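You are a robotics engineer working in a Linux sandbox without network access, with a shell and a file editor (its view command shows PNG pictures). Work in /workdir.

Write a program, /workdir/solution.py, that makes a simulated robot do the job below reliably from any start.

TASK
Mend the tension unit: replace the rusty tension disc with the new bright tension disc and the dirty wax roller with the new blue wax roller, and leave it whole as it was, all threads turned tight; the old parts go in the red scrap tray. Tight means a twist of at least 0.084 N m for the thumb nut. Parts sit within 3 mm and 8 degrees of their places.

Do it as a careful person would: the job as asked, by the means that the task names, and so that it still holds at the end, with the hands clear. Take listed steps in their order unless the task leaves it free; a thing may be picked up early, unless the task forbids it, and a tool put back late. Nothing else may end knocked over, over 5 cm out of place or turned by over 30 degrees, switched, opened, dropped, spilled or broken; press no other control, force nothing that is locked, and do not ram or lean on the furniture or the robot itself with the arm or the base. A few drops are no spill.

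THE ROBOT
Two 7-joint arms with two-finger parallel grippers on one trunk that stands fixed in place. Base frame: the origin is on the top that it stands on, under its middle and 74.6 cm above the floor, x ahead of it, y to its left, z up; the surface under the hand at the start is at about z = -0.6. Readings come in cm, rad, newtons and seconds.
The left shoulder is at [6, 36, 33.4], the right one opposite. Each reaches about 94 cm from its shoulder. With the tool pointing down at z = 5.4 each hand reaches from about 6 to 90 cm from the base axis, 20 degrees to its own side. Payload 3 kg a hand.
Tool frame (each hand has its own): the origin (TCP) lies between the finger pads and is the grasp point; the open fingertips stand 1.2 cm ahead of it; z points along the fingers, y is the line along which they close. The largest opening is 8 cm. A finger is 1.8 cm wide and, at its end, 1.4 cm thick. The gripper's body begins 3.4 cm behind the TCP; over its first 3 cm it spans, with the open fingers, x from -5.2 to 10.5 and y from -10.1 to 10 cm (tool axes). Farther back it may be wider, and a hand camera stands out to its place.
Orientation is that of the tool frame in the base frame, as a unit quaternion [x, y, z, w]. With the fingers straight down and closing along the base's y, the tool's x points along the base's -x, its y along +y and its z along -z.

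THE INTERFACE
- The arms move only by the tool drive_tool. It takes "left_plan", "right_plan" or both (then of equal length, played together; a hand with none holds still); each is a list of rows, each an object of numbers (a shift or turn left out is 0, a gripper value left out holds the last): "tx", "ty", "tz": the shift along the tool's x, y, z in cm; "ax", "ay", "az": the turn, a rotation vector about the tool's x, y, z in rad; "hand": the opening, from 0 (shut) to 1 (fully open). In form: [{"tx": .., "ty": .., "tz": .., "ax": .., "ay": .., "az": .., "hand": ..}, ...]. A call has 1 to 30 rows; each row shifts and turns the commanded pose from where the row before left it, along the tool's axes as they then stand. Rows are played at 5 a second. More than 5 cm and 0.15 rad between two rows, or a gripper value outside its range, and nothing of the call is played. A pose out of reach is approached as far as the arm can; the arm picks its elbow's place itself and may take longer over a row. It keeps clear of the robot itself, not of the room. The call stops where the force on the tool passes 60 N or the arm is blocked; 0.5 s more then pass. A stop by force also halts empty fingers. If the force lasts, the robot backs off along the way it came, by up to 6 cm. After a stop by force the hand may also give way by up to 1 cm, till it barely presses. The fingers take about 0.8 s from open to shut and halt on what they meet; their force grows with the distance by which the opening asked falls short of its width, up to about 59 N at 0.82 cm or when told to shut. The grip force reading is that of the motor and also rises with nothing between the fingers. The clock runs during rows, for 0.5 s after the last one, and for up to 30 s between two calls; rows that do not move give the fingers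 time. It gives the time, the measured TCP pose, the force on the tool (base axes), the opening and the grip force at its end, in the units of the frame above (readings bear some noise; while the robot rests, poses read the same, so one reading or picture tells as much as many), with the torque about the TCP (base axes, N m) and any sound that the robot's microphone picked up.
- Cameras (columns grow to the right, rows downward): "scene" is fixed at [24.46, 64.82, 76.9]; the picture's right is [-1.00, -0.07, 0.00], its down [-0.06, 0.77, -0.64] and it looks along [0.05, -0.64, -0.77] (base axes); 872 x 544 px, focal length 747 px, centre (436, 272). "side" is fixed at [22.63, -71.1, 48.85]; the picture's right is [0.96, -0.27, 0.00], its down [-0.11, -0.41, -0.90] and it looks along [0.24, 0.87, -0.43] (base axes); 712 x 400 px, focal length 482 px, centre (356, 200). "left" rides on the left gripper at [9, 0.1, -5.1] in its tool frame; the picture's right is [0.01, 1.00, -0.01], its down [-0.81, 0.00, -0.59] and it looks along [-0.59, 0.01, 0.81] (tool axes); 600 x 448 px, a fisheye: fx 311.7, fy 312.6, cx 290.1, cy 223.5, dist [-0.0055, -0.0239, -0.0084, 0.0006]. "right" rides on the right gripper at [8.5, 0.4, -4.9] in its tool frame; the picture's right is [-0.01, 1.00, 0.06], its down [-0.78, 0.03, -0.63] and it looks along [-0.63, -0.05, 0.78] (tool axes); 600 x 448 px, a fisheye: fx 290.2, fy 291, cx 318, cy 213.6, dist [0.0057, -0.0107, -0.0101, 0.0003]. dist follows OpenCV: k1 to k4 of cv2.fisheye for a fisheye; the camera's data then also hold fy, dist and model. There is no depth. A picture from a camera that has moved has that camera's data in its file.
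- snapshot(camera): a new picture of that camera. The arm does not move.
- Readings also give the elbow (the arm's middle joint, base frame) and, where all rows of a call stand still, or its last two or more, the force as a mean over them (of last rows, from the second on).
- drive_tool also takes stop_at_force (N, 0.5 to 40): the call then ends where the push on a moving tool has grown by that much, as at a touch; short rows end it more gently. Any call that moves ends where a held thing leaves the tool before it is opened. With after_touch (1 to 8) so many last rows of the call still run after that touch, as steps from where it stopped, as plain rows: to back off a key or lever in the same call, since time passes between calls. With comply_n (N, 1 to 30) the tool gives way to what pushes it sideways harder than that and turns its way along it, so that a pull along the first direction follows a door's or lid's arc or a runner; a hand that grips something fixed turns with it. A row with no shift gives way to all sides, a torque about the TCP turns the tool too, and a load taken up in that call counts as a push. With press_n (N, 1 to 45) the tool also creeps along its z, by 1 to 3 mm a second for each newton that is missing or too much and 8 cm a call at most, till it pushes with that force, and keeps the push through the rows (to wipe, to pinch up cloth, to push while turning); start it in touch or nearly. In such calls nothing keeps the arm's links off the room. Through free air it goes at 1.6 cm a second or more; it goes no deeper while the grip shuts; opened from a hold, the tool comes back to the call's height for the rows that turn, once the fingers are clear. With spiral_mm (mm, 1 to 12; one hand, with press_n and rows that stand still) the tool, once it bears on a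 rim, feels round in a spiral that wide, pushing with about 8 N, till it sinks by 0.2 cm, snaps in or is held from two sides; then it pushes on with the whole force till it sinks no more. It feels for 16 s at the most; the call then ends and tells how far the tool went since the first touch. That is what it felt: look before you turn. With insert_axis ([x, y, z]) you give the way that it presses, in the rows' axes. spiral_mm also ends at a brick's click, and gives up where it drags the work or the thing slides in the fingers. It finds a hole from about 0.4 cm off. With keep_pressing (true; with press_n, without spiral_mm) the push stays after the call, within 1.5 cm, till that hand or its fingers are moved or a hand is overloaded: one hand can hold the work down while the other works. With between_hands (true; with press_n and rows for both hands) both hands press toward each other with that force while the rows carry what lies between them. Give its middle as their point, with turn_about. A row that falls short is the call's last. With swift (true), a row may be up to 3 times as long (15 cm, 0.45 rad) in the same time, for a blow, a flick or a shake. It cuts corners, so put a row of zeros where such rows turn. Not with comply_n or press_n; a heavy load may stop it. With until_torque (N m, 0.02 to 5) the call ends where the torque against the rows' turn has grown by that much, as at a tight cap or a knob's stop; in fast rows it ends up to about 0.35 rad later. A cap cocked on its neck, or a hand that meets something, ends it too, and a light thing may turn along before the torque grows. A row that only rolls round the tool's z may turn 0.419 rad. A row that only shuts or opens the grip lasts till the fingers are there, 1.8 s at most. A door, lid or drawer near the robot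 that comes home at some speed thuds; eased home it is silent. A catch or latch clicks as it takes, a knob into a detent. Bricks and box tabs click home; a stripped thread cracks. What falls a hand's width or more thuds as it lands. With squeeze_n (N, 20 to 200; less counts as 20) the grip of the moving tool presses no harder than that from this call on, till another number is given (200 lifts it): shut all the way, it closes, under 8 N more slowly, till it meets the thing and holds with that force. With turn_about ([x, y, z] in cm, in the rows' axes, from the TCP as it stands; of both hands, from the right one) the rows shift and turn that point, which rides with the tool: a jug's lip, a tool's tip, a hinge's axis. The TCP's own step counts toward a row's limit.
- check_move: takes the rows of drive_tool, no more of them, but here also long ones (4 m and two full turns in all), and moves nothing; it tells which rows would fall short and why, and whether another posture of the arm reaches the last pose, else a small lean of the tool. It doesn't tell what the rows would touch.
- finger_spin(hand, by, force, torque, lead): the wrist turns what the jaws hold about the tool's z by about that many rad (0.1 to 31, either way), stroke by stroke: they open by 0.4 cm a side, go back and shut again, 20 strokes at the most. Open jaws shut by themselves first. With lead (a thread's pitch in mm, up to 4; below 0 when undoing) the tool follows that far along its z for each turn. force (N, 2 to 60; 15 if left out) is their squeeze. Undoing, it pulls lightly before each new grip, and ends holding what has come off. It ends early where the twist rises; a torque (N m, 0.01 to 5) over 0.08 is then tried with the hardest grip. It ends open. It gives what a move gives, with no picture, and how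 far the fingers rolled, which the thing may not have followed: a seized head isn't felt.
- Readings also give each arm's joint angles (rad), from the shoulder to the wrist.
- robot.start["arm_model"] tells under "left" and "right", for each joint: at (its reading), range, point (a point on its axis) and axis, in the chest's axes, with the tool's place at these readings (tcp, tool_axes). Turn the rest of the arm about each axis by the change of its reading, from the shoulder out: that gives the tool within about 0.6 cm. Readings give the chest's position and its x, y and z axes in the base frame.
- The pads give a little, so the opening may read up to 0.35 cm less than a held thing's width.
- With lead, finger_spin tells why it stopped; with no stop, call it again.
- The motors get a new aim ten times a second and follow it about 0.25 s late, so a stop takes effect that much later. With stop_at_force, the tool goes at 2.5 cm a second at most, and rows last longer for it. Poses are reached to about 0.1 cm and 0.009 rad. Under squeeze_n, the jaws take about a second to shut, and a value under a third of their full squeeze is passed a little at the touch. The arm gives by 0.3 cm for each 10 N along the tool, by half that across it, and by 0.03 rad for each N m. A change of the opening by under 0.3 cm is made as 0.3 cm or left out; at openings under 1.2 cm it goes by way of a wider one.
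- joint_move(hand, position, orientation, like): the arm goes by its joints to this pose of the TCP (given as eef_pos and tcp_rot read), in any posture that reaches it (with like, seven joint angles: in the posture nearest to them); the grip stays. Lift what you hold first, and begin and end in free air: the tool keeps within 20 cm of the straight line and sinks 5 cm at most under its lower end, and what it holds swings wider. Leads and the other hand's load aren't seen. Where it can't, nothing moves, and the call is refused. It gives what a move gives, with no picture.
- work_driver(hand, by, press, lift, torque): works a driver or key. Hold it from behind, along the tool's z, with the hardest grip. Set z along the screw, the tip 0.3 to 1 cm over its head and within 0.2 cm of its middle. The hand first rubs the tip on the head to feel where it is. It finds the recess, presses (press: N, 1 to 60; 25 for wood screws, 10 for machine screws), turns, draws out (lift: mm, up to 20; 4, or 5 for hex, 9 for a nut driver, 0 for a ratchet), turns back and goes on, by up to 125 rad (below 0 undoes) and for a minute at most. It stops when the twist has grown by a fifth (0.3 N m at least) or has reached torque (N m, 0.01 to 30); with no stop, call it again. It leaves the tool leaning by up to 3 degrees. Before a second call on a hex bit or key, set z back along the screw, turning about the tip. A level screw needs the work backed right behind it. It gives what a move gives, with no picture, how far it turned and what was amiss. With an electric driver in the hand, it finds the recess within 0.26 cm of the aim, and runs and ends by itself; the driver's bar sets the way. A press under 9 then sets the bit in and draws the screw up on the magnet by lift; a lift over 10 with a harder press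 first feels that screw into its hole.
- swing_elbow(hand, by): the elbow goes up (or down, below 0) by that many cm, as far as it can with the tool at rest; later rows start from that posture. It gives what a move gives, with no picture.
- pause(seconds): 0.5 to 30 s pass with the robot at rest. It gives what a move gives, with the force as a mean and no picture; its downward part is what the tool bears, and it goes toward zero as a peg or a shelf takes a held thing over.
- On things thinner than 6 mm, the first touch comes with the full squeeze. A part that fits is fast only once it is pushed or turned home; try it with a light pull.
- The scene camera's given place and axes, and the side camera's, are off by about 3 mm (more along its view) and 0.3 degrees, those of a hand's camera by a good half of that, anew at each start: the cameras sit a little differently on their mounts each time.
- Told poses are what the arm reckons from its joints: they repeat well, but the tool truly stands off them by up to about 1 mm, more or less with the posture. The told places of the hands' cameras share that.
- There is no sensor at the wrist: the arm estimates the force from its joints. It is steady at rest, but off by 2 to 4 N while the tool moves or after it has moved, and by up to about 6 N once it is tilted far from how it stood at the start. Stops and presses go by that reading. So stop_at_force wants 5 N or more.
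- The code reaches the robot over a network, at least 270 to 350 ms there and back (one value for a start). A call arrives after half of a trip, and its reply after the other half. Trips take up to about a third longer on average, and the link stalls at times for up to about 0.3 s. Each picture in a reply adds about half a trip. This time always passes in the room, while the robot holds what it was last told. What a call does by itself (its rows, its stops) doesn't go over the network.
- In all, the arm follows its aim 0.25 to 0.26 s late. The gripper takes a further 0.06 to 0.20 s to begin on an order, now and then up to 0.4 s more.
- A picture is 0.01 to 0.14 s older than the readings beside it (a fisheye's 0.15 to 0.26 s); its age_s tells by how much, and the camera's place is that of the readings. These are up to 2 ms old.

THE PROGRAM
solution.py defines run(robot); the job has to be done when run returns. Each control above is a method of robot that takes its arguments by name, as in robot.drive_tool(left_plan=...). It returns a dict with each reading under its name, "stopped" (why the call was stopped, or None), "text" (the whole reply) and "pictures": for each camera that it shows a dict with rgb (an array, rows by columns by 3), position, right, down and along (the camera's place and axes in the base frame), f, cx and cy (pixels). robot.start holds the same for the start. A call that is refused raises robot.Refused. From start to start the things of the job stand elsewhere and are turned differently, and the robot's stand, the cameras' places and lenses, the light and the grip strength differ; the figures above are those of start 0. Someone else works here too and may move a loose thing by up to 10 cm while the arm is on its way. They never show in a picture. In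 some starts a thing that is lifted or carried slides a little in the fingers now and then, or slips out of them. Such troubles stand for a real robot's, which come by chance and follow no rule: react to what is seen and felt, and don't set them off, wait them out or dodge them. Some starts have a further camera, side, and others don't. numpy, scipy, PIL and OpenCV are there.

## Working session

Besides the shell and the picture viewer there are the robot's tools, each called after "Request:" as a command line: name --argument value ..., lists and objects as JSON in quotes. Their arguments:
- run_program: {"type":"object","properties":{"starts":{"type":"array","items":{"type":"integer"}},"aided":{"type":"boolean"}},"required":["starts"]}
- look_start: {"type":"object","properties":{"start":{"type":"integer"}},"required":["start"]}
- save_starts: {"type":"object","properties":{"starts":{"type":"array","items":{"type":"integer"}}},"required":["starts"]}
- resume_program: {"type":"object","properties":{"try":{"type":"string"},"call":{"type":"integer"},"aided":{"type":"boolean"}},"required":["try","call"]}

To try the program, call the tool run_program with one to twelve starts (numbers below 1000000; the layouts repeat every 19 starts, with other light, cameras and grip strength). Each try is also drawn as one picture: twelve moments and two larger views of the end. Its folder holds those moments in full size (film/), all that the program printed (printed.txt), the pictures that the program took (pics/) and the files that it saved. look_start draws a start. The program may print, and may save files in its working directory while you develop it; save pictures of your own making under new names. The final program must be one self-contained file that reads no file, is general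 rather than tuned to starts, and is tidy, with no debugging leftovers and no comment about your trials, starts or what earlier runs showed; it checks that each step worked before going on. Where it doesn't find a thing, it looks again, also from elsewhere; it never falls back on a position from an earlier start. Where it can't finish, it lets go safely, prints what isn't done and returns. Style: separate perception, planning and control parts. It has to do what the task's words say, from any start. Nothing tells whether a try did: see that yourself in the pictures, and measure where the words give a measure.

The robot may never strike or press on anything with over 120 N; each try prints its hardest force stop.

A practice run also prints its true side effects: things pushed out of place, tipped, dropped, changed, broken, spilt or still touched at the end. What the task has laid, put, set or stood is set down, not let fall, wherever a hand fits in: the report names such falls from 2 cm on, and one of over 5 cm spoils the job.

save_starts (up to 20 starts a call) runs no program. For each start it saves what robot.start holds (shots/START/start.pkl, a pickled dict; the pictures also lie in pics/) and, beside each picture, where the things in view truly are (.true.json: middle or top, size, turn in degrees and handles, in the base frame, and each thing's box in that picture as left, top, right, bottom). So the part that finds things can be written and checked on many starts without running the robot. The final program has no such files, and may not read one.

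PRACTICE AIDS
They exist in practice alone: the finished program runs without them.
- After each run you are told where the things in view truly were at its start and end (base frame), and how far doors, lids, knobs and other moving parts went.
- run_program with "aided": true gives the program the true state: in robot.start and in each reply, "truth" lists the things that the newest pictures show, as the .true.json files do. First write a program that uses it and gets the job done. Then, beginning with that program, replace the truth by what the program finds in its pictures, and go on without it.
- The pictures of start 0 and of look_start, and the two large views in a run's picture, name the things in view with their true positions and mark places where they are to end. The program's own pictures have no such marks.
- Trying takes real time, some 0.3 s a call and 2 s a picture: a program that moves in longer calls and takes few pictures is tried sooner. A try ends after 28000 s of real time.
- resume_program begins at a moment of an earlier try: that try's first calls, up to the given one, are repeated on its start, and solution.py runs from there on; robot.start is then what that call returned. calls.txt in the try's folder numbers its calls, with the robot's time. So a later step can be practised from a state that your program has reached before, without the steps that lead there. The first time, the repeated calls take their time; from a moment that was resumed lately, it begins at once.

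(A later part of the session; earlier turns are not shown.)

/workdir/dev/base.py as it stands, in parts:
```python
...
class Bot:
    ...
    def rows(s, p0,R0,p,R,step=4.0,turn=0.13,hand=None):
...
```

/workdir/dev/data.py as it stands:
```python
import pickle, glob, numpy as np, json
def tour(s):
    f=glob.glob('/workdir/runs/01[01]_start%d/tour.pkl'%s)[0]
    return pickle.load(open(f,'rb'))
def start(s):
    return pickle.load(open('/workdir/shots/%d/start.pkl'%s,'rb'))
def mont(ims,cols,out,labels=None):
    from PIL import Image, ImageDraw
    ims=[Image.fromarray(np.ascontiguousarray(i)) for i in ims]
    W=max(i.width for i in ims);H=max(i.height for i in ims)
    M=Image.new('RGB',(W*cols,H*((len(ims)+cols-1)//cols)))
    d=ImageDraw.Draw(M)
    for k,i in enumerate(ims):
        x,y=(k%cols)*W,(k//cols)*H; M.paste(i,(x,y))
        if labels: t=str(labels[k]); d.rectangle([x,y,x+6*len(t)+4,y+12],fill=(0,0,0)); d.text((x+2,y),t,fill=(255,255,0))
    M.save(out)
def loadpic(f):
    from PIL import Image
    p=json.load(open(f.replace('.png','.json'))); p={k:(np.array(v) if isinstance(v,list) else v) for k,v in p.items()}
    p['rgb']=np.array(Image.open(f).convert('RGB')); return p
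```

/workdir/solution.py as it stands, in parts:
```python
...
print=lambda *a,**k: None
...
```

```bash
cd /workdir && mkdir -p src && cat > src/a_head.py <<'EOF'
"""Mends the tension unit: swaps the tension disc and the wax roller, and scraps the old ones.

Lengths are in cm and angles in rad, in the robot's base frame unless a name says otherwise.
The file has four parts: perception, planning, control, and the job that ties them together.
"""
from dataclasses import dataclass, field, replace

import cv2
import numpy as np
from scipy import ndimage
from scipy.optimize import least_squares
from scipy.spatial.transform import Rotation

UP = np.array([0.0, 0.0, 1.0])
HANDS = ("right", "left")


class Failed(Exception):
    """A step did not work, even after trying again."""


class Lost(Exception):
    """The part is not in the fingers any more."""


def unit(v):
    return v / np.linalg.norm(v, axis=-1, keepdims=True)


def turned(rotvec):
    return Rotation.from_rotvec(rotvec).as_matrix()


def heading(yaw):
    return np.array([np.cos(yaw), np.sin(yaw), 0.0])


def at_height(point, z):
    return np.array([point[0], point[1], z], float)


def gap(a, b):
    """Level distance between two points."""
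    return float(np.hypot(a[0] - b[0], a[1] - b[1]))


def wrapped(angle, period=2 * np.pi):
    return (angle + period / 2) % period - period / 2


def angle_between(a, b):
    return float(np.arccos(np.clip(a @ b, -1, 1)))


def swing(a, b):
    """The shortest rotation that takes direction a to direction b."""
    axis = np.cross(a, b)
    size = np.linalg.norm(axis)
    if size < 1e-9:
        return np.eye(3) if a @ b > 0 else turned(np.pi * unit(np.cross(a, [0.6, 0.8, 0.0])))
    return turned(axis / size * np.arctan2(size, a @ b))


def downward(yaw, pitch=0.0):
    """Tool axes with the fingers down and the camera looking along the heading yaw."""
    return turned(UP * yaw) @ turned([0.0, -pitch, 0.0]) @ np.diag([-1.0, 1.0, -1.0])


EOF
cat > src/b_view.py <<'EOF'
# ------------------------------------------------------------------------------------------
# Perception
# ------------------------------------------------------------------------------------------

@dataclass
class Mount:
    """What is learnt about a hand camera: how it sits off its told place, and its colour cast."""
    shift: np.ndarray = field(default_factory=lambda: np.zeros(3))
    turn: np.ndarray = field(default_factory=lambda: np.zeros(3))
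    cast: np.ndarray = None


def tones_of(rgb):
    """Logarithms of red over green, of blue over green, and of the brightness."""
    level = np.log(rgb + 6.0)
    return np.stack([level[..., 0] - level[..., 1], level[..., 2] - level[..., 1],
                     np.log(rgb.mean(-1) + 6.0)], -1)


class View:
    """One picture of a hand camera, with the pose of the tool that carried it."""

    def __init__(self, picture, tcp, axes, opening, mount):
        self.rgb = np.asarray(picture["rgb"], np.float32)
        self.tcp, self.axes, self.opening, self.mount = tcp, axes, opening, mount
        self.told_place = axes.T @ (np.asarray(picture["position"], float) - tcp)
        self.told_axes = axes.T @ np.column_stack([picture[k] for k in ("right", "down", "along")])
        self.focal = np.array([picture["f"], picture["fy"]])
        self.centre = np.array([picture["cx"], picture["cy"]]) - PIXEL_OFFSET
        self.distortion = np.asarray(picture["dist"], float)
        self._slopes = {}
        self._tones = None

    @property
    def eye(self):
        return self.tcp + self.axes @ (self.told_place + self.mount.shift)

    @property
    def eye_axes(self):
        return self.axes @ turned(self.mount.turn) @ self.told_axes

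    def _bent(self, angle):
        k, square = self.distortion, angle * angle
        return angle * (1 + square * (k[0] + square * (k[1] + square * (k[2] + square * k[3]))))

    def project(self, points):
        local = (points - self.eye) @ self.eye_axes
        radius = np.maximum(np.hypot(local[..., 0], local[..., 1]), 1e-9)
        angle = np.minimum(np.arctan2(radius, local[..., 2]), 1.3)
        return self.centre + local[..., :2] * self.focal * (self._bent(angle) / radius)[..., None]

    def ray(self, pixel):
        offset = (np.asarray(pixel) - self.centre) / self.focal
        angle = radius = max(np.linalg.norm(offset), 1e-9)
        for _ in range(12):
            angle += radius - self._bent(angle)
        return self.eye_axes @ np.append(offset / radius * np.sin(angle), np.cos(angle))

    def sees(self, points):
        """Whether points lie in the picture and not behind the own hand."""
        pixels = self.project(points)
        size = np.array(self.rgb.shape[1::-1])
        seen = np.all((pixels > 3) & (pixels < size - 4), -1)
        seen &= unit(points - self.eye) @ self.eye_axes[:, 2] > 0.6
        eye, local = self.told_place, (points - self.tcp) @ self.axes
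        for x in (-1.0, 0.2, 1.4):
            share = (eye[0] - x) / np.maximum(eye[0] - local[..., 0], 1e-6)
            out = np.abs(eye[1] + share * (local[..., 1] - eye[1])) - self.opening / 2
            z = eye[2] + share * (local[..., 2] - eye[2])
            finger = (out > -0.25) & (out < 2.3 + 0.45 * (1.2 - z)) & (z < 1.45)
            seen &= ~((share < 1) & (finger | (z < -2.8)))
        return seen

    @property
    def tones(self):
        """The picture's tones less those of the table top."""
        if self._tones is None:
            tones = tones_of(cv2.GaussianBlur(self.rgb, (0, 0), 0.8))
            some = tones[20:280:4, 80:520:4].reshape(-1, 3)
            some = some[some[:, 2] > 3.5]
            if self.mount.cast is None:
                cast = np.zeros(2)
                for reach in (0.45, 0.25, 0.12, 0.08):
                    cast = np.median(some[np.linalg.norm(some[:, :2] - cast, axis=1) < reach, :2], 0)
                self.mount.cast = cast
            grey = some[np.linalg.norm(some[:, :2] - self.mount.cast, axis=1) < 0.08]
            level = np.median(grey[:, 2]) if len(grey) > 50 else np.log(120.0)
            self._tones = tones - np.append(self.mount.cast, level).astype(np.float32)
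        return self._tones

    def tones_at(self, points):
        return sampled(self.tones, self.project(points))

    def slopes(self, blur):
        """How the three colours change along the columns and along the rows."""
        if blur not in self._slopes:
            smooth = cv2.GaussianBlur(np.sqrt(self.rgb + 10), (0, 0), blur)
            self._slopes[blur] = [cv2.Scharr(smooth, -1, *order, scale=np.hypot(blur, 1.0) / 32)
                                  for order in ((1, 0), (0, 1))]
        return self._slopes[blur]


def sampled(image, pixels):
    """An image's values at an array of pixel positions."""
    flat = pixels.reshape(-1, pixels.shape[-2], 2).astype(np.float32)
    values = cv2.remap(image, flat, None, cv2.INTER_LINEAR, borderMode=cv2.BORDER_REPLICATE)
    return values.reshape(pixels.shape[:-1] + image.shape[2:])


def level_grid(middle, half, step):
    """A square level grid of points round a middle; its rows go along x."""
    line = np.arange(-half, half + step / 2, step)
    return middle + np.stack(np.broadcast_arrays(line[:, None], line[None, :], 0.0), -1)


EOF
cat >> dev/data.py <<'EOF'
def lib(*names,**over):
    import types
    m=types.ModuleType('lib'); import sys; sys.modules['lib']=m
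    m.__dict__.update(over)
    for f in sorted(glob.glob('/workdir/src/*.py')):
        if not names or f.split('/')[-1][0] in names[0]: exec(compile(open(f).read(),f,'exec'),m.__dict__)
    return m
def views(L,s,hand,mount=None):
    from scipy.spatial.transform import Rotation as Rot
    d=tour(s); mount=mount or L.Mount(); out=[]
    for l in d['log']:
        if l['hand']!=hand: continue
        r=l['read']; v=L.View(l['pic'],np.array(r[hand+'_eef_pos']),Rot.from_quat(r[hand+'_tcp_rot']).as_matrix(),r[hand+'_gripper_width'],mount); v.tag=l['tag']; out.append(v)
    [v.tones for v in out if v.tag=='survey']
    return out,d['truth']
EOF
cat > dev/t_dot.py <<'EOF'
import sys; sys.path.insert(0,'dev')
from data import *
import cv2
from scipy import ndimage
from scipy.optimize import least_squares
np.set_printoptions(precision=2,suppress=True,linewidth=200)
def dot(L,v,guess):
    for it in range(2):
        G=L.level_grid(guess,0.8,0.02); l=np.exp(v.tones_at(G)[...,2])
        lo,hi=np.percentile(l,40),np.percentile(l,95)
        lab,n=ndimage.label(l>(lo+hi)/2); k=1+np.argmax(ndimage.sum(np.ones_like(l),lab,range(1,n+1)))
        m=ndimage.binary_fill_holes(lab==k); guess=G[m].mean(0)
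    return v.project(guess), np.sqrt(m.sum()*0.0004/np.pi)
for off in (0.0,0.5):
  L=lib(PIXEL_OFFSET=off); E=[]
  for h in ('right','left'):
    for s in range(19):
        V,T=views(L,s,h); top=np.r_[T['thumb nut']['centre'][:2],T['thumb nut']['foot_top_z'][1]]
        V=[v for v in V if v.tag in('nut','cap') and v.sees(top[None])[0]]; D=[dot(L,v,top) for v in V]; m=V[0].mount
        def res(x):
            m.shift,m.turn=x[3:6],x[6:9]
            return np.concatenate([(v.project(x[:3])-d[0])/0.6 for v,d in zip(V,D)]+[x[3:6]/0.15,x[6:]/0.003])
        r=least_squares(res,np.r_[top,np.zeros(6)],x_scale=[1]*6+[.03]*3)
        E.append(np.r_[r.x[:3]-top,r.x[3:6],np.sqrt(np.mean(r.fun[:-6]**2))*.6])
        if off==0 and h=='right': print(s,E[-1],np.degrees(r.x[6:]),np.array([d[1] for d in D]))
  print(off,'mean',np.mean(E,0),'sd',np.std(E,0))
EOF
python dev/t_dot.py
```

```text
0 [ 0.04 -0.04 -0.14 -0.08  0.    0.    3.81] [ 1.01 -0.31 -0.7 ] [0.28 0.69 0.28 0.28 0.31 0.29 0.27]
1 [ 0.12 -0.04 -0.   -0.09 -0.03  0.    0.3 ] [-0.03 -0.06 -0.04] [0.29 0.33 0.3  0.3  0.32 0.3  0.28]
2 [ 0.03 -0.03 -0.12 -0.35  0.28  0.02  3.66] [0.21 1.33 0.49] [0.3  0.66 0.3  0.3  0.32 0.31 0.28]
3 [ 0.04 -0.05  0.06 -0.37  0.21 -0.01  2.98] [0.25 0.94 0.28] [0.27 0.67 0.28 0.28 0.28 0.28 0.25]
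4 [-0.01 -0.04 -0.25  0.12  0.03  0.    0.23] [-0.08  0.    0.02] [0.31 0.34 0.3  0.3  0.32 0.31 0.29]
5 [ 0.07 -0.04 -0.04  0.01  0.08 -0.01  0.43] [-0.25  0.06  0.21] [0.29 0.34 0.3  0.29 0.33 0.31 0.28]
6 [ 0.01 -0.07 -0.16  0.23 -0.01 -0.    0.25] [-0.12  0.03  0.04] [0.3  0.35 0.3  0.3  0.31 0.32 0.29]
7 [ 0.02  0.08 -0.05 -0.08 -0.06  0.01  0.47] [ 0.09 -0.03  0.02] [0.3  0.35 0.3  0.3  0.32 0.31 0.28]
8 [ 0.03 -0.01  0.14 -0.13  0.12  0.    0.26] [ 0.   -0.02 -0.  ] [0.3  0.36 0.31 0.31 0.33 0.32 0.29]
9 [ 0.13 -0.09  0.06  0.06  0.12  0.    0.58] [ 0.04 -0.16 -0.34] [0.3  0.34 0.31 0.3  0.34 0.33 0.28]
10 [ 0.04 -0.02 -0.12 -0.35  0.11 -0.01  3.36] [ 0.63  0.64 -0.32] [0.27 0.69 0.28 0.27 0.28 0.28 0.27]
11 [ 0.02  0.03 -0.04  0.28  0.16  0.    0.35] [-0.09  0.09  0.02] [0.29 0.34 0.3  0.3  0.3  0.31 0.28]
12 [-0.02  0.01  0.26 -0.12 -0.09  0.    0.26] [-0.12 -0.    0.19] [0.3  0.37 0.33 0.31 0.32 0.32 0.3 ]
13 [-0.1   0.03 -0.28  0.19 -0.03 -0.    0.26] [0.   0.03 0.  ] [0.3  0.34 0.3  0.3  0.3  0.31 0.29]
14 [-0.08  0.09  0.02  0.2  -0.05  0.    0.4 ] [-0.01 -0.03 -0.13] [0.29 0.33 0.29 0.29 0.31 0.3  0.27]
15 [ 0.05  0.04  0.08 -0.01 -0.13 -0.    0.32] [0.09 0.01 0.09] [0.29 0.34 0.31 0.3  0.33 0.31 0.29]
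16 [-0.04 -0.06 -0.08 -0.01 -0.09 -0.    0.32] [-0.17 -0.05  0.17] [0.29 0.33 0.3  0.29 0.3  0.3  0.28]
17 [ 0.08  0.02  0.12 -0.02  0.15  0.    0.17] [-0.11 -0.02  0.  ] [0.32 0.36 0.32 0.31 0.35 0.33 0.29]
18 [ 0.03 -0.03 -0.16  0.05  0.05 -0.    0.15] [-0.03  0.01 -0.02] [0.29 0.33 0.29 0.29 0.31 0.3  0.28]
0.0 mean [ 0.01 -0.02 -0.1   0.02  0.01  0.    0.79] sd [0.06 0.04 0.15 0.16 0.12 0.01 1.13]
0.5 mean [ 0.01 -0.01 -0.1   0.05 -0.01  0.    0.54] sd [0.06 0.04 0.16 0.15 0.11 0.   0.83]
```

```bash
cd /workdir && sed -i 's/ - PIXEL_OFFSET//' src/b_view.py && cat > src/c_shape.py <<'EOF'
def between(value, low, high, soft):
    """1 inside a range, falling to 0 over a soft margin round it."""
    return np.clip(np.minimum(value - low, high - value) / soft + 1, 0, 1)


@dataclass(frozen=True)
class Colour:
    """Ranges of the three tones, taken against the table's."""
    red: tuple
    blue: tuple
    light: tuple

    def likeness(self, tones):
        return (between(tones[..., 0], *self.red, 0.06) * between(tones[..., 1], *self.blue, 0.08)
                * between(tones[..., 2], *self.light, 0.12))


@dataclass(frozen=True)
class Part:
    """A round part at its nominal size. Each ring is a circular edge: radius, height, kind."""
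    name: str
    radius: float
    height: float
    colour: Colour
    rings: tuple
    reach: float              # how far under its top the fingertips take it
    two_sided: bool = False   # the same either way up
    square: float = 0.0       # side of its square hole


GREY = Colour((-0.06, 0.06), (-0.05, 0.05), (-0.4, 0.22))
RED = Colour((0.8, 4), (-0.9, 0.9), (-2, 0.5))
PLATE = Colour((-5, -0.55), (-0.6, 0.7), (-1.2, 0.5))
BOARD = Colour((0.11, 0.45), (-0.7, -0.13), (-0.1, 1))
SHINE = Colour((-0.08, 0.12), (-0.12, 0.06), (0.22, 2))

DISC_RINGS = ((2.19, 0.97, "top"), (2.07, 0.97, "top hole"), (2.06, 0.45, "crease"),
              (0.53, 0.12, "top hole"), (2.19, 0.38, "foot"), (0.53, 0.0, "foot hole"))
ROLLER_RINGS = ((2.1, 1.53, "top"), (2.1, 0.0, "foot"))

NUT = Part("thumb nut", 1.37, 1.16, Colour((-0.25, 0.15), (-0.15, 0.25), (-4, -0.7)),
           ((1.36, 1.16, "top"), (1.36, 0.0, "foot"), (0.47, 1.16, "top hole"), (0.47, 0.0, "foot hole")),
           reach=1.0, two_sided=True)
WEIGHT = Part("tension weight", 1.36, 2.0, Colour((0.15, 0.7), (-5, -0.6), (-1.6, 0.5)),
              ((1.32, 1.96, "top outline"), (1.32, 0.04, "foot outline"), (0.55, 2.0, "top hole"),
               (0.55, 0.0, "foot hole")), reach=1.0, two_sided=True)
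CAP = Part("retaining cap", 1.44, 1.37, Colour((0.1, 0.5), (-5, -0.85), (-0.8, 0.7)),
           ((1.40, 1.33, "top outline"), (1.43, 0.0, "foot outline"), (0.42, 0.0, "foot hole")), reach=1.15)
OLD_DISC = Part("rusty tension disc", 2.19, 0.97, Colour((0.4, 2), (-3, -0.35), (-2.2, -0.1)), DISC_RINGS, reach=0.8)
NEW_DISC = replace(OLD_DISC, name="bright tension disc", colour=SHINE)
OLD_ROLLER = Part("dirty wax roller", 2.1, 1.53, Colour((0.1, 0.35), (-0.9, -0.25), (-1.2, 0.12)),
                  ROLLER_RINGS, reach=1.3, two_sided=True, square=1.05)
NEW_ROLLER = replace(OLD_ROLLER, name="blue wax roller", colour=Colour((-0.5, -0.18), (0.03, 0.36), (-0.3, 0.8)))


@dataclass
class Pose:
    """Where a part is: its middle, the direction of its top, and that of a side of its square hole."""
    middle: np.ndarray
    axis: np.ndarray = field(default_factory=UP.copy)
    side: np.ndarray = None
    scale: float = 1.0
    score: float = 0.0

    @property
    def tilt(self):
        return angle_between(self.axis, UP)

    def moved(self, rotation, shift):
        """This pose as seen from a frame in which the present one stands at rotation and shift."""
        side = None if self.side is None else rotation @ self.side
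        return replace(self, middle=rotation @ self.middle + shift, axis=rotation @ self.axis, side=side)

    def cross_axes(self):
        first = swing(UP, self.axis)[:, 0] if self.side is None else self.side
        return first, np.cross(self.axis, first)


def outline(part, pose, view):
    """Points on the part's edges that a view should show, and the edges' directions there."""
    first, second = pose.cross_axes()
    axis, scale = pose.axis, pose.scale
    foot = pose.middle - axis * part.height * scale / 2
    points, directions = [], []
    for radius, height, kind in part.rings:
        angles = np.linspace(0, 2 * np.pi, int(14 + 18 * radius), endpoint=False)[:, None]
        outward = np.cos(angles) * first + np.sin(angles) * second
        ring = foot + scale * (height * axis + radius * outward)
        to_eye = unit(view.eye - ring)
        wall = np.sum(outward * to_eye, 1)
        face = to_eye @ axis * (-1 if kind.startswith("foot") else 1)
        if kind == "crease":
            shown = (wall < -0.08) & (face > 0.3)
        elif kind.endswith("hole"):
            shown = face > 0.3
        elif kind.endswith("outline"):
            shown = wall * face < 0
        else:
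            shown = (wall > 0) | (face > 0)
        points.append(ring[shown])
        directions.append(np.cross(axis, outward[shown]))
    to_eye = view.eye - pose.middle
    across = to_eye - axis * (to_eye @ axis)
    if np.linalg.norm(across) > 0.5 * np.linalg.norm(to_eye):
        low = min(height for radius, height, _ in part.rings if radius > 0.9 * part.radius)
        cosine = part.radius * scale / np.linalg.norm(across)
        heights = np.arange(low + 0.2, part.height - 0.15, 0.25)[:, None]
        for sign in (-1, 1):
            outward = cosine * unit(across) + sign * np.sqrt(1 - cosine ** 2) * np.cross(axis, unit(across))
            points.append(foot + scale * (heights * axis + part.radius * outward))
            directions.append(np.tile(axis, (len(heights), 1)))
    if pose.side is not None:
        face = pose.middle + np.sign(to_eye @ axis) * axis * part.height * scale / 2
        steps = np.linspace(-0.35, 0.35, 6)[:, None]
        for out, along in ((first, second), (-first, second), (second, first), (-second, first)):
            points.append(face + part.square * scale * (out / 2 + steps * along))
            directions.append(np.tile(along, (len(steps), 1)))
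    points, directions = np.vstack(points), np.vstack(directions)
    seen = view.sees(points) | (np.linalg.norm(points - view.tcp, axis=1) < 3)
    return points[seen], directions[seen]


def edges_across(view, pixels, normals, reach, count=6):
    """For each pixel, the offsets and strengths of the best image edges on a line through it."""
    offsets = np.arange(-reach - 1, reach + 1.01, 0.5)
    line = pixels[:, None] + offsets[:, None] * normals[:, None]
    by_column, by_row = (sampled(slope, line) for slope in view.slopes(0.7))
    nx, ny = normals[:, 0, None, None], normals[:, 1, None, None]
    across = np.linalg.norm(by_column * nx + by_row * ny, axis=-1)
    along = np.linalg.norm(by_column * ny - by_row * nx, axis=-1)
    across = ndimage.gaussian_filter1d(across, 0.8, axis=1)
    strength = np.maximum(across ** 2 - 2 * along ** 2, 0) / (across ** 2 + 0.08 ** 2)
    strength *= 0.6 + 0.4 * across / (across + 0.4)
    before, here, after = across[:, :-2], across[:, 1:-1], across[:, 2:]
    strength = strength[:, 1:-1] * ((here > before) & (here >= after))
    places = offsets[1:-1] + np.clip(0.25 * (after - before) / np.maximum(2 * here - before - after, 1e-6), -1, 1)
    best = np.argsort(-strength, axis=1)[:, :count]
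    return np.take_along_axis(places, best, 1), np.take_along_axis(strength, best, 1)


def edge_model(part, pose, views, frame, spread):
    """The outline's nearby image edges, and how far each of the seven changes of the pose moves it."""
    rates, places, strengths = [], [], []
    for view in views:
        points, directions = outline(part, pose, view)
        if len(points) < 20:
            continue
        pixels = view.project(points)
        normals = unit(view.project(points + 1e-3 * directions) - pixels)[:, ::-1] * [1, -1]
        push = np.column_stack([np.sum((view.project(points + 1e-3 * step) - pixels) * normals, 1) * 1e3
                                for step in np.eye(3)])
        arms = points - pose.middle
        rate = np.column_stack([push @ frame, np.cross(arms, push) @ frame, np.sum(arms * push, 1)])
        reach = float(np.clip(2.2 * np.linalg.norm(rate * spread, axis=1).max(), 4, 30))
        found = edges_across(view, pixels, normals, reach)
        rates.append(rate), places.append(found[0]), strengths.append(found[1])
    return [np.vstack(rows).astype(np.float32) for rows in (rates, places, strengths)] if rates else None


def edge_support(model, changes, width):
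    """For each change of the pose, the mean strength of the image edges that the outline then lies on."""
    rates, places, strengths = model
    miss = ((changes.astype(np.float32) @ rates.T)[..., None] - places) / np.float32(width)
    return (strengths / (1 + miss * miss)).max(-1).mean(-1)


def fit(part, pose, views, shift=0.3, tilt=0.0, size=0.0, frame=np.eye(3)):
    """The pose near a given one at which the part's outline lies best on the edges in the views.

    shift, tilt and size tell how far off the given pose may be, along and about the frame's axes.
    """
    spread = np.concatenate([np.broadcast_to(shift, 3), np.broadcast_to(tilt, 3), [size]])
    if pose.side is not None:
        spread[3:6] = np.maximum(spread[3:6], 0.06 * np.abs(pose.axis @ frame))
    chance = np.random.default_rng(0)
    total = np.zeros(7)
    stiffness = 0.004 / np.maximum(spread, 1e-6) ** 2
    for share in (1.0, 0.5, 0.2):
        model = edge_model(part, pose, views, frame, spread * share)
        if model is None:
            return replace(pose, score=0.0)
        changes = chance.normal(size=(600, 7)) * spread * share
        for width in np.geomspace(1 + 2 * share, 0.8, 9):
            merit = edge_support(model, changes, width) - (changes + total) ** 2 @ stiffness
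            best = changes[np.argsort(-merit)[:25]]
            blend = chance.normal(size=(200, len(best))) / np.sqrt(len(best))
            changes = np.vstack([best, best[chance.integers(0, 12, 200)] + 0.8 * blend @ (best - best.mean(0))])
        change = best[:3].mean(0)
        total += change
        rotation = turned(frame @ change[3:6])
        pose = pose.moved(rotation, pose.middle - rotation @ pose.middle + frame @ change[:3])
        pose.scale *= 1 + change[6]
        pose.score = float(edge_support(model, change[None], 1.2)[0])
    return pose


def with_square(part, pose, view):
    """The pose with the direction of the square hole's side, as the view shows it."""
    if not part.square:
        return pose
    first, second = replace(pose, side=None).cross_axes()
    face = pose.middle + pose.axis * np.sign((view.eye - pose.middle) @ pose.axis) * part.height * pose.scale / 2
    flat = level_grid(np.zeros(3), 1.15, 0.03)
    light = np.exp(view.tones_at(face + flat[..., :1] * first + flat[..., 1:2] * second)[..., 2])
    hole = largest_patch(light < (np.percentile(light, 12) + np.percentile(light, 55)) / 2)
    spots = flat[hole] @ [1, 1j, 0]
    angle = np.angle(-np.sum((spots - spots.mean()) ** 4)) / 4
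    return replace(pose, side=np.cos(angle) * first + np.sin(angle) * second)


def largest_patch(mask):
    labels, _ = ndimage.label(mask)
    return labels == 1 + np.argmax(np.bincount(labels.ravel(), minlength=2)[1:])


EOF
cat >> dev/data.py <<'EOF'
def calib(L,s,h):
    """dot calibration, with the height tied to the truth"""
    from scipy import ndimage
    from scipy.optimize import least_squares
    V,T=views(L,s,h); top=np.r_[T['thumb nut']['centre'][:2],(T['thumb nut']['foot_top_z'][1]+T['thumb nut']['centre'][2]+0.585)/2]
    def dot(v,guess):
        for it in range(2):
            G=L.level_grid(guess,0.7,0.02); l=np.exp(v.tones_at(G)[...,2])
            m=ndimage.binary_fill_holes(L.largest_patch(l>(np.percentile(l,40)+np.percentile(l,94))/2)); guess=G[m].mean(0)
        return v.project(guess)
    W=[v for v in V if v.tag=='nut']; D=[dot(v,top) for v in W]; m=V[0].mount
    def res(x):
        m.shift,m.turn=x[3:6],x[6:9]
        return np.concatenate([(v.project(x[:3])-d)/0.6 for v,d in zip(W,D)]+[x[3:6]/0.15,x[6:]/0.003,[(x[2]-top[2]+0.08)/0.01]])
    r=least_squares(res,np.r_[top,np.zeros(6)],x_scale=[1]*6+[.03]*3); res(r.x)
    return V,T,r.x[:3]
def draw(L,part,pose,v,half=70,out=240):
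    import cv2
    u,w=v.project(pose.middle); k=out/(2*half)
    M=np.array([[-k,0,out/2+k*u],[0,-k,out/2+k*w]])
    im=cv2.warpAffine(v.rgb,M,(out,out),flags=cv2.INTER_CUBIC).clip(0,255).astype(np.uint8)
    P,_=L.outline(part,pose,v)
    if len(P):
        for q in v.project(P)@M[:,:2].T+M[:,2]: cv2.circle(im,(int(q[0]*16),int(q[1]*16)),14,(255,0,255),-1,cv2.LINE_AA,4)
    return im
EOF
cat > dev/t_fit.py <<'EOF'
import sys,time; sys.path.insert(0,'dev')
from data import *
np.set_printoptions(precision=2,suppress=True,linewidth=200)
L=lib(); rng=np.random.default_rng(1); ims=[];lab=[]; store=[]
for s in range(19):
    line='%2d'%s
    for h in ('right','left'):
        V,T,top=calib(L,s,h)
        for part in (L.CAP,L.NUT,L.NEW_DISC,L.NEW_ROLLER):
            W=[v for v in V if v.tag in (part.name,part.name.split()[-1])]
            if not W or (h=='left' and part in(L.CAP,L.NUT)): continue
            c=np.array(T[part.name]['centre']); t0=time.time(); free=0.25*(part in(L.NEW_DISC,L.NEW_ROLLER))
            p=L.fit(part,L.Pose(c+rng.normal(size=3)*0.2),W,0.3,free,0.03)
            p=L.with_square(part,p,W[0]); p=L.fit(part,p,W,0.1,free/3,0.02)
            line+=' | %s %s t%2.0f s%.3f q%.2f'%(part.name.split()[-1],p.middle-c,np.degrees(p.tilt),p.scale,p.score)
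            if part is L.CAP: line+=' sp%.3f'%(L.gap(p.middle,top)/9.65)
            if free: ims.append(draw(L,part,p,W[-1])); lab.append(s)
    print(line)
print(time.time()-t0)
mont(ims,8,'v/t.png',lab)
EOF
python dev/t_fit.py
```

```text
 0 | cap [ 0.05  0.08 -0.14] t 0 s0.986 q0.75 sp0.995 | nut [-0.    0.03 -0.18] t 0 s1.042 q0.53 | disc [-0.05  0.1  -0.09] t 2 s1.015 q0.53 | roller [-0.01  0.11 -0.07] t 0 s0.991 q0.78
 1 | cap [ 0.09 -0.12 -0.07] t 0 s1.011 q0.78 sp1.013 | nut [ 0.12 -0.05 -0.1 ] t 0 s1.003 q0.53 | disc [ 0.01 -0.02 -0.14] t 1 s0.981 q0.57 | roller [-0.06 -0.11 -0.16] t 0 s1.014 q0.76
 2 | cap [-0.02  0.06 -0.12] t 0 s1.019 q0.76 sp1.017 | nut [ 0.01 -0.03 -0.08] t 0 s1.018 q0.50 | roller [-0.04 -0.01 -0.17] t 0 s1.022 q0.76 | disc [-0.11  0.03 -0.16] t 2 s0.976 q0.52
 3 | cap [ 0.   -0.05 -0.06] t 0 s0.952 q0.77 sp0.956 | nut [ 0.01 -0.03 -0.17] t 0 s1.013 q0.53 | disc [-0.01  0.05 -0.25] t 7 s0.941 q0.62 | roller [ 0.08  0.19 -0.32] t 0 s0.972 q0.42
 4 | cap [-0.01  0.04 -0.1 ] t 0 s1.033 q0.76 sp1.034 | nut [ 0.   -0.05 -0.08] t 0 s1.037 q0.51 | disc [-0.08 -0.12 -0.07] t 2 s0.994 q0.55 | roller [-0.08 -0.05 -0.06] t 0 s1.030 q0.74
 5 | cap [ 0.07  0.04 -0.15] t 0 s0.994 q0.78 sp0.996 | nut [ 0.07 -0.07 -0.11] t 0 s1.002 q0.53 | disc [ 0.15 -0.01 -0.37] t30 s0.999 q0.54 | roller [-0.01 -0.05 -0.14] t 0 s0.997 q0.78
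 6 | cap [ 0.03 -0.06 -0.16] t 0 s0.992 q0.76 sp0.999 | nut [ 0.01 -0.06 -0.24] t 0 s1.034 q0.52 | disc [-0.01 -0.04 -0.07] t 3 s0.953 q0.52 | roller [-0.03 -0.01 -0.27] t17 s1.018 q0.33
 7 | cap [0.07 0.11 0.  ] t 0 s1.021 q0.75 sp1.027 | nut [ 0.01  0.08 -0.07] t 0 s1.026 q0.52 | disc [0.03 0.08 0.17] t 2 s1.020 q0.55 | roller [-0.13  0.04  0.18] t17 s1.005 q0.75
 8 | cap [-0.06 -0.01 -0.07] t 0 s1.023 q0.78 sp1.026 | nut [ 0.03 -0.01 -0.07] t 0 s1.028 q0.54 | disc [ 0.02 -0.01  0.04] t 4 s0.966 q0.58 | roller [ 0.07  0.07 -0.11] t 1 s1.021 q0.77
 9 | cap [ 0.18 -0.12 -0.12] t 0 s0.993 q0.70 sp0.999 | nut [ 0.15 -0.08 -0.1 ] t 0 s0.999 q0.49 | disc [ 0.01  0.03 -0.09] t 1 s1.005 q0.59 | roller [-0.04 -0.07 -0.11] t 1 s0.990 q0.80
10 | cap [-0.02 -0.01 -0.14] t 0 s0.991 q0.73 sp0.981 | nut [-0.01  0.02 -0.15] t 0 s1.015 q0.53 | disc [ 0.07 -0.01 -0.11] t 1 s0.990 q0.58 | roller [ 0.22 -0.04 -0.06] t 0 s0.979 q0.74
11 | cap [ 0.04  0.02 -0.2 ] t 0 s0.991 q0.75 sp0.996 | nut [ 0.03  0.03 -0.25] t 0 s1.047 q0.51 | disc [ 0.01  0.12 -0.23] t 3 s0.944 q0.60 | roller [-0.05 -0.05  0.08] t 0 s0.979 q0.75
12 | cap [-0.05  0.05 -0.07] t 0 s1.011 q0.74 sp1.012 | nut [-0.02  0.01 -0.19] t 0 s1.072 q0.50 | roller [ 0.07  0.07 -0.15] t 0 s1.013 q0.45 | disc [-0.02 -0.02 -0.2 ] t 2 s0.985 q0.56
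13 | cap [-0.01  0.04 -0.16] t 0 s1.008 q0.76 sp1.008 | nut [-0.1   0.03 -0.2 ] t 0 s1.046 q0.54 | disc [-0.15  0.08 -0.05] t 2 s0.973 q0.54 | roller [-0.14 -0.08  0.01] t 1 s0.997 q0.78
14 | cap [ 0.06  0.03 -0.17] t 0 s0.977 q0.75 sp0.973 | nut [-0.08  0.11 -0.23] t 0 s1.021 q0.51 | disc [ 0.04  0.08 -0.05] t 2 s0.987 q0.56 | roller [ 0.    0.13 -0.  ] t 1 s0.955 q0.79
15 | cap [-0.08  0.02 -0.01] t 0 s1.019 q0.77 sp1.019 | nut [ 0.04  0.04 -0.05] t 0 s1.018 q0.53 | roller [-0.08 -0.01  0.06] t 1 s1.013 q0.78 | disc [-0.07 -0.04 -0.01] t 0 s0.963 q0.65
16 | cap [-0.01 -0.   -0.11] t 0 s0.994 q0.74 sp1.001 | nut [-0.03 -0.06 -0.19] t 0 s1.047 q0.53 | roller [-0.    0.   -0.17] t 1 s0.999 q0.79 | disc [ 0.04  0.04 -0.07] t 1 s1.000 q0.61
17 | cap [ 0.12 -0.01 -0.08] t 0 s1.001 q0.76 sp1.011 | nut [ 0.08  0.03 -0.14] t 0 s1.046 q0.53 | disc [ 0.18  0.05 -0.13] t 2 s1.029 q0.56 | roller [ 0.02 -0.05 -0.1 ] t 0 s1.014 q0.71
18 | cap [ 0.06 -0.01 -0.07] t 0 s0.983 q0.76 sp0.994 | nut [ 0.02 -0.02 -0.17] t 0 s1.034 q0.51 | disc [-0.01 -0.01 -0.17] t 2 s1.010 q0.57 | roller [-0.16  0.04  0.18] t 0 s0.965 q0.77
0.1734628677368164
```

View /workdir/v/t.png

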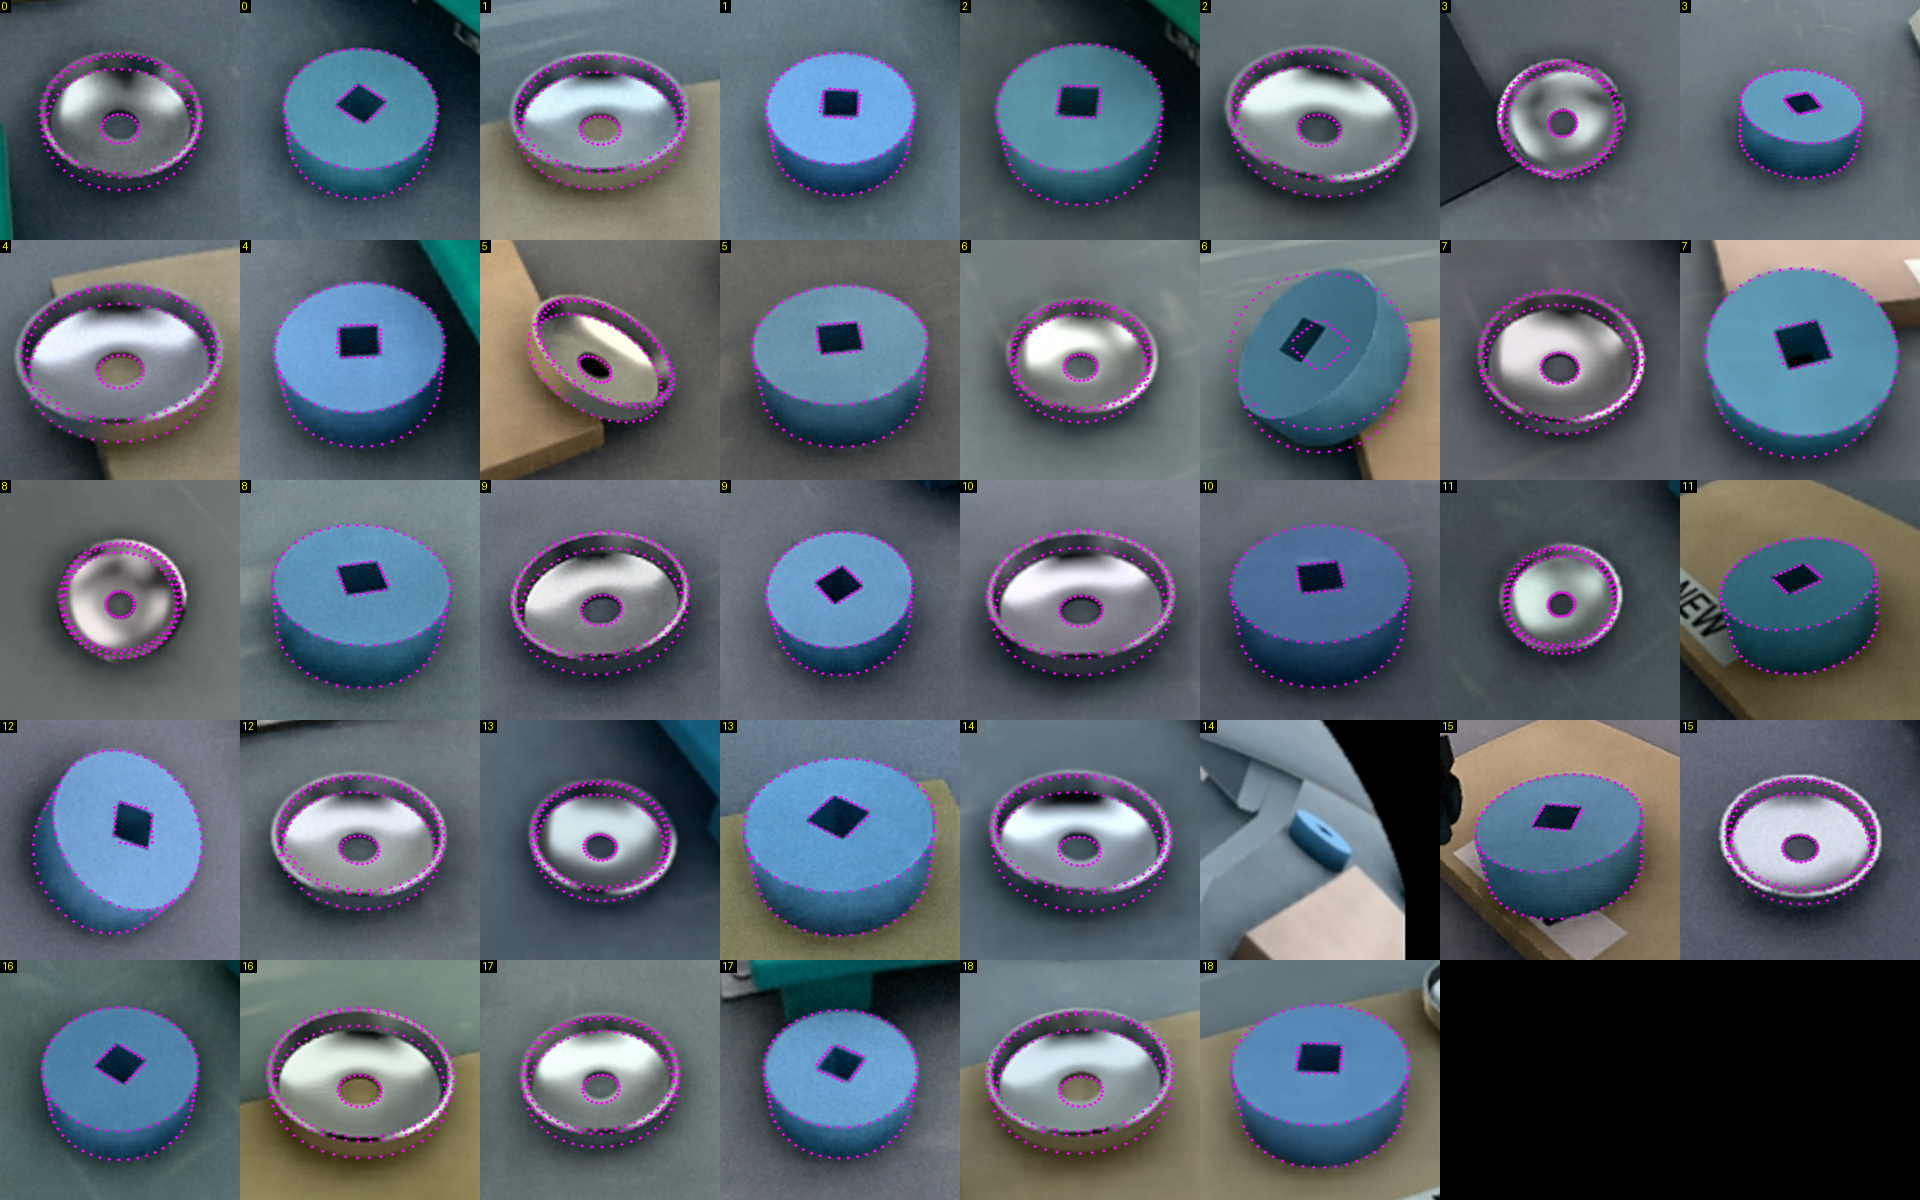

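```bash
cd /workdir && sed -i 's/x\[2\]-top\[2\]+0.08/x[2]-top[2]/' dev/data.py && cat >> dev/data.py <<'EOF'
def profile_map(L,items,R,H):
    """items: (view, foot, scale); mean edge support on far, side and near arcs"""
    out=np.zeros((len(H),len(R),3))
    for v,foot,s in items:
        d=v.eye-foot; a0=np.arctan2(d[1],d[0])
        for k,A in enumerate((np.pi+np.linspace(-1.35,1.35,18),np.linspace(0,6.28,36),np.linspace(-1.25,1.25,18))):
            o=np.c_[np.cos(a0+A),np.sin(a0+A),0*A]; t=np.cross([0,0,1],o)
            for i,h in enumerate(H):
                P=(foot+s*(R[:,None,None]*o+[0,0,h])).reshape(-1,3); D=np.tile(t,(len(R),1))
                px=v.project(P); n=L.unit(v.project(P+1e-3*D)-px)[:,::-1]*[1,-1]
                pl,st=L.edges_across(v,px,n,2,2)
                out[i,:,k]+=(st*np.exp(-(pl/0.6)**2/2)).max(1).reshape(len(R),-1).mean(1)
    return out/len(items)
def peaks(M,R,H,thr=0.3):
    from scipy import ndimage
    for k,n in enumerate(('far','all','near')):
        m=M[...,k]; I,J=np.nonzero((m==ndimage.maximum_filter(m,5))&(m>thr))
        print(n,sorted([(round(m[i,j],2).item(),round(R[j],2).item(),round(H[i],2).item()) for i,j in zip(I,J)],reverse=True)[:8])
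EOF
cat > dev/t_prof.py <<'EOF'
import sys,time; sys.path.insert(0,'dev')
from data import *; import cv2
from dataclasses import replace
L=lib(); items=[]; nuts=[]; SC={}
for s in range(19):
    V,T,top=calib(L,s,'right'); p=L.fit(L.CAP,L.Pose(np.array(T['retaining cap']['centre'])),[v for v in V if v.tag=='cap'],0.2,0,0.03); sc=L.gap(p.middle,top)/9.67; SC[s]=sc
    if s%2==0: nuts+=[(v,top-[0,0,1.16*sc],sc) for v in V if v.tag=='nut'][-2:]
    if s in (3,5,8,11,13): continue
    for h in ('right','left'):
        V,T,top=calib(L,s,h); W=[v for v in V if v.tag==L.NEW_DISC.name]
        if not W: continue
        p=L.fit(L.NEW_DISC,L.Pose(np.array(T[L.NEW_DISC.name]['centre']),scale=sc),W,0.2)
        p=L.fit(replace(L.NEW_DISC,rings=((0.53,0.12,'top hole'),)*3+((2.19,0.97,'top hole'),)),p,W,0.05)
        items+=[(v,p.middle-[0,0,0.485*sc],sc) for v in W]
pickle.dump(SC,open('dev/scales.pkl','wb'))
R=np.arange(0.3,2.4,0.02);H=np.arange(-0.2,1.4,0.03); ims=[]
for it in (items,nuts):
    M=profile_map(L,it,R,H); peaks(M,R,H)
    ims+=[cv2.applyColorMap(cv2.resize((M[::-1,:,k]*330).clip(0,255).astype(np.uint8),None,fx=4,fy=6),cv2.COLORMAP_TURBO)[...,::-1] for k in range(3)]
mont(ims,3,'v/t.png')
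EOF
python dev/t_prof.py
```

```text
far [(0.67, 0.52, 0.13), (0.62, 2.08, 0.88), (0.61, 2.22, 0.94), (0.52, 2.36, 0.64), (0.48, 1.98, 0.34), (0.42, 0.42, 0.01), (0.4, 1.96, 1.15)]
all [(0.59, 0.52, 0.13), (0.55, 2.08, 0.88), (0.52, 2.24, 0.91), (0.42, 1.98, 0.34), (0.35, 0.44, 0.01), (0.31, 2.36, 0.64)]
near [(0.53, 0.54, 0.16), (0.45, 2.08, 0.88), (0.41, 2.22, 0.88), (0.38, 2.22, 1.09), (0.37, 2.0, 0.55), (0.33, 1.98, 0.01)]
far [(0.85, 0.3, 1.18), (0.67, 1.4, 1.09), (0.61, 0.48, 1.21), (0.44, 0.52, 1.0)]
all [(0.8, 0.3, 1.18), (0.59, 0.48, 1.18), (0.44, 1.4, 1.12), (0.34, 1.32, 1.18)]
near [(0.76, 0.3, 1.18), (0.55, 0.48, 1.18), (0.37, 1.44, -0.17), (0.33, 1.4, 0.07), (0.33, 0.3, 1.0), (0.31, 1.32, 1.21), (0.3, 1.3, 1.0)]
```

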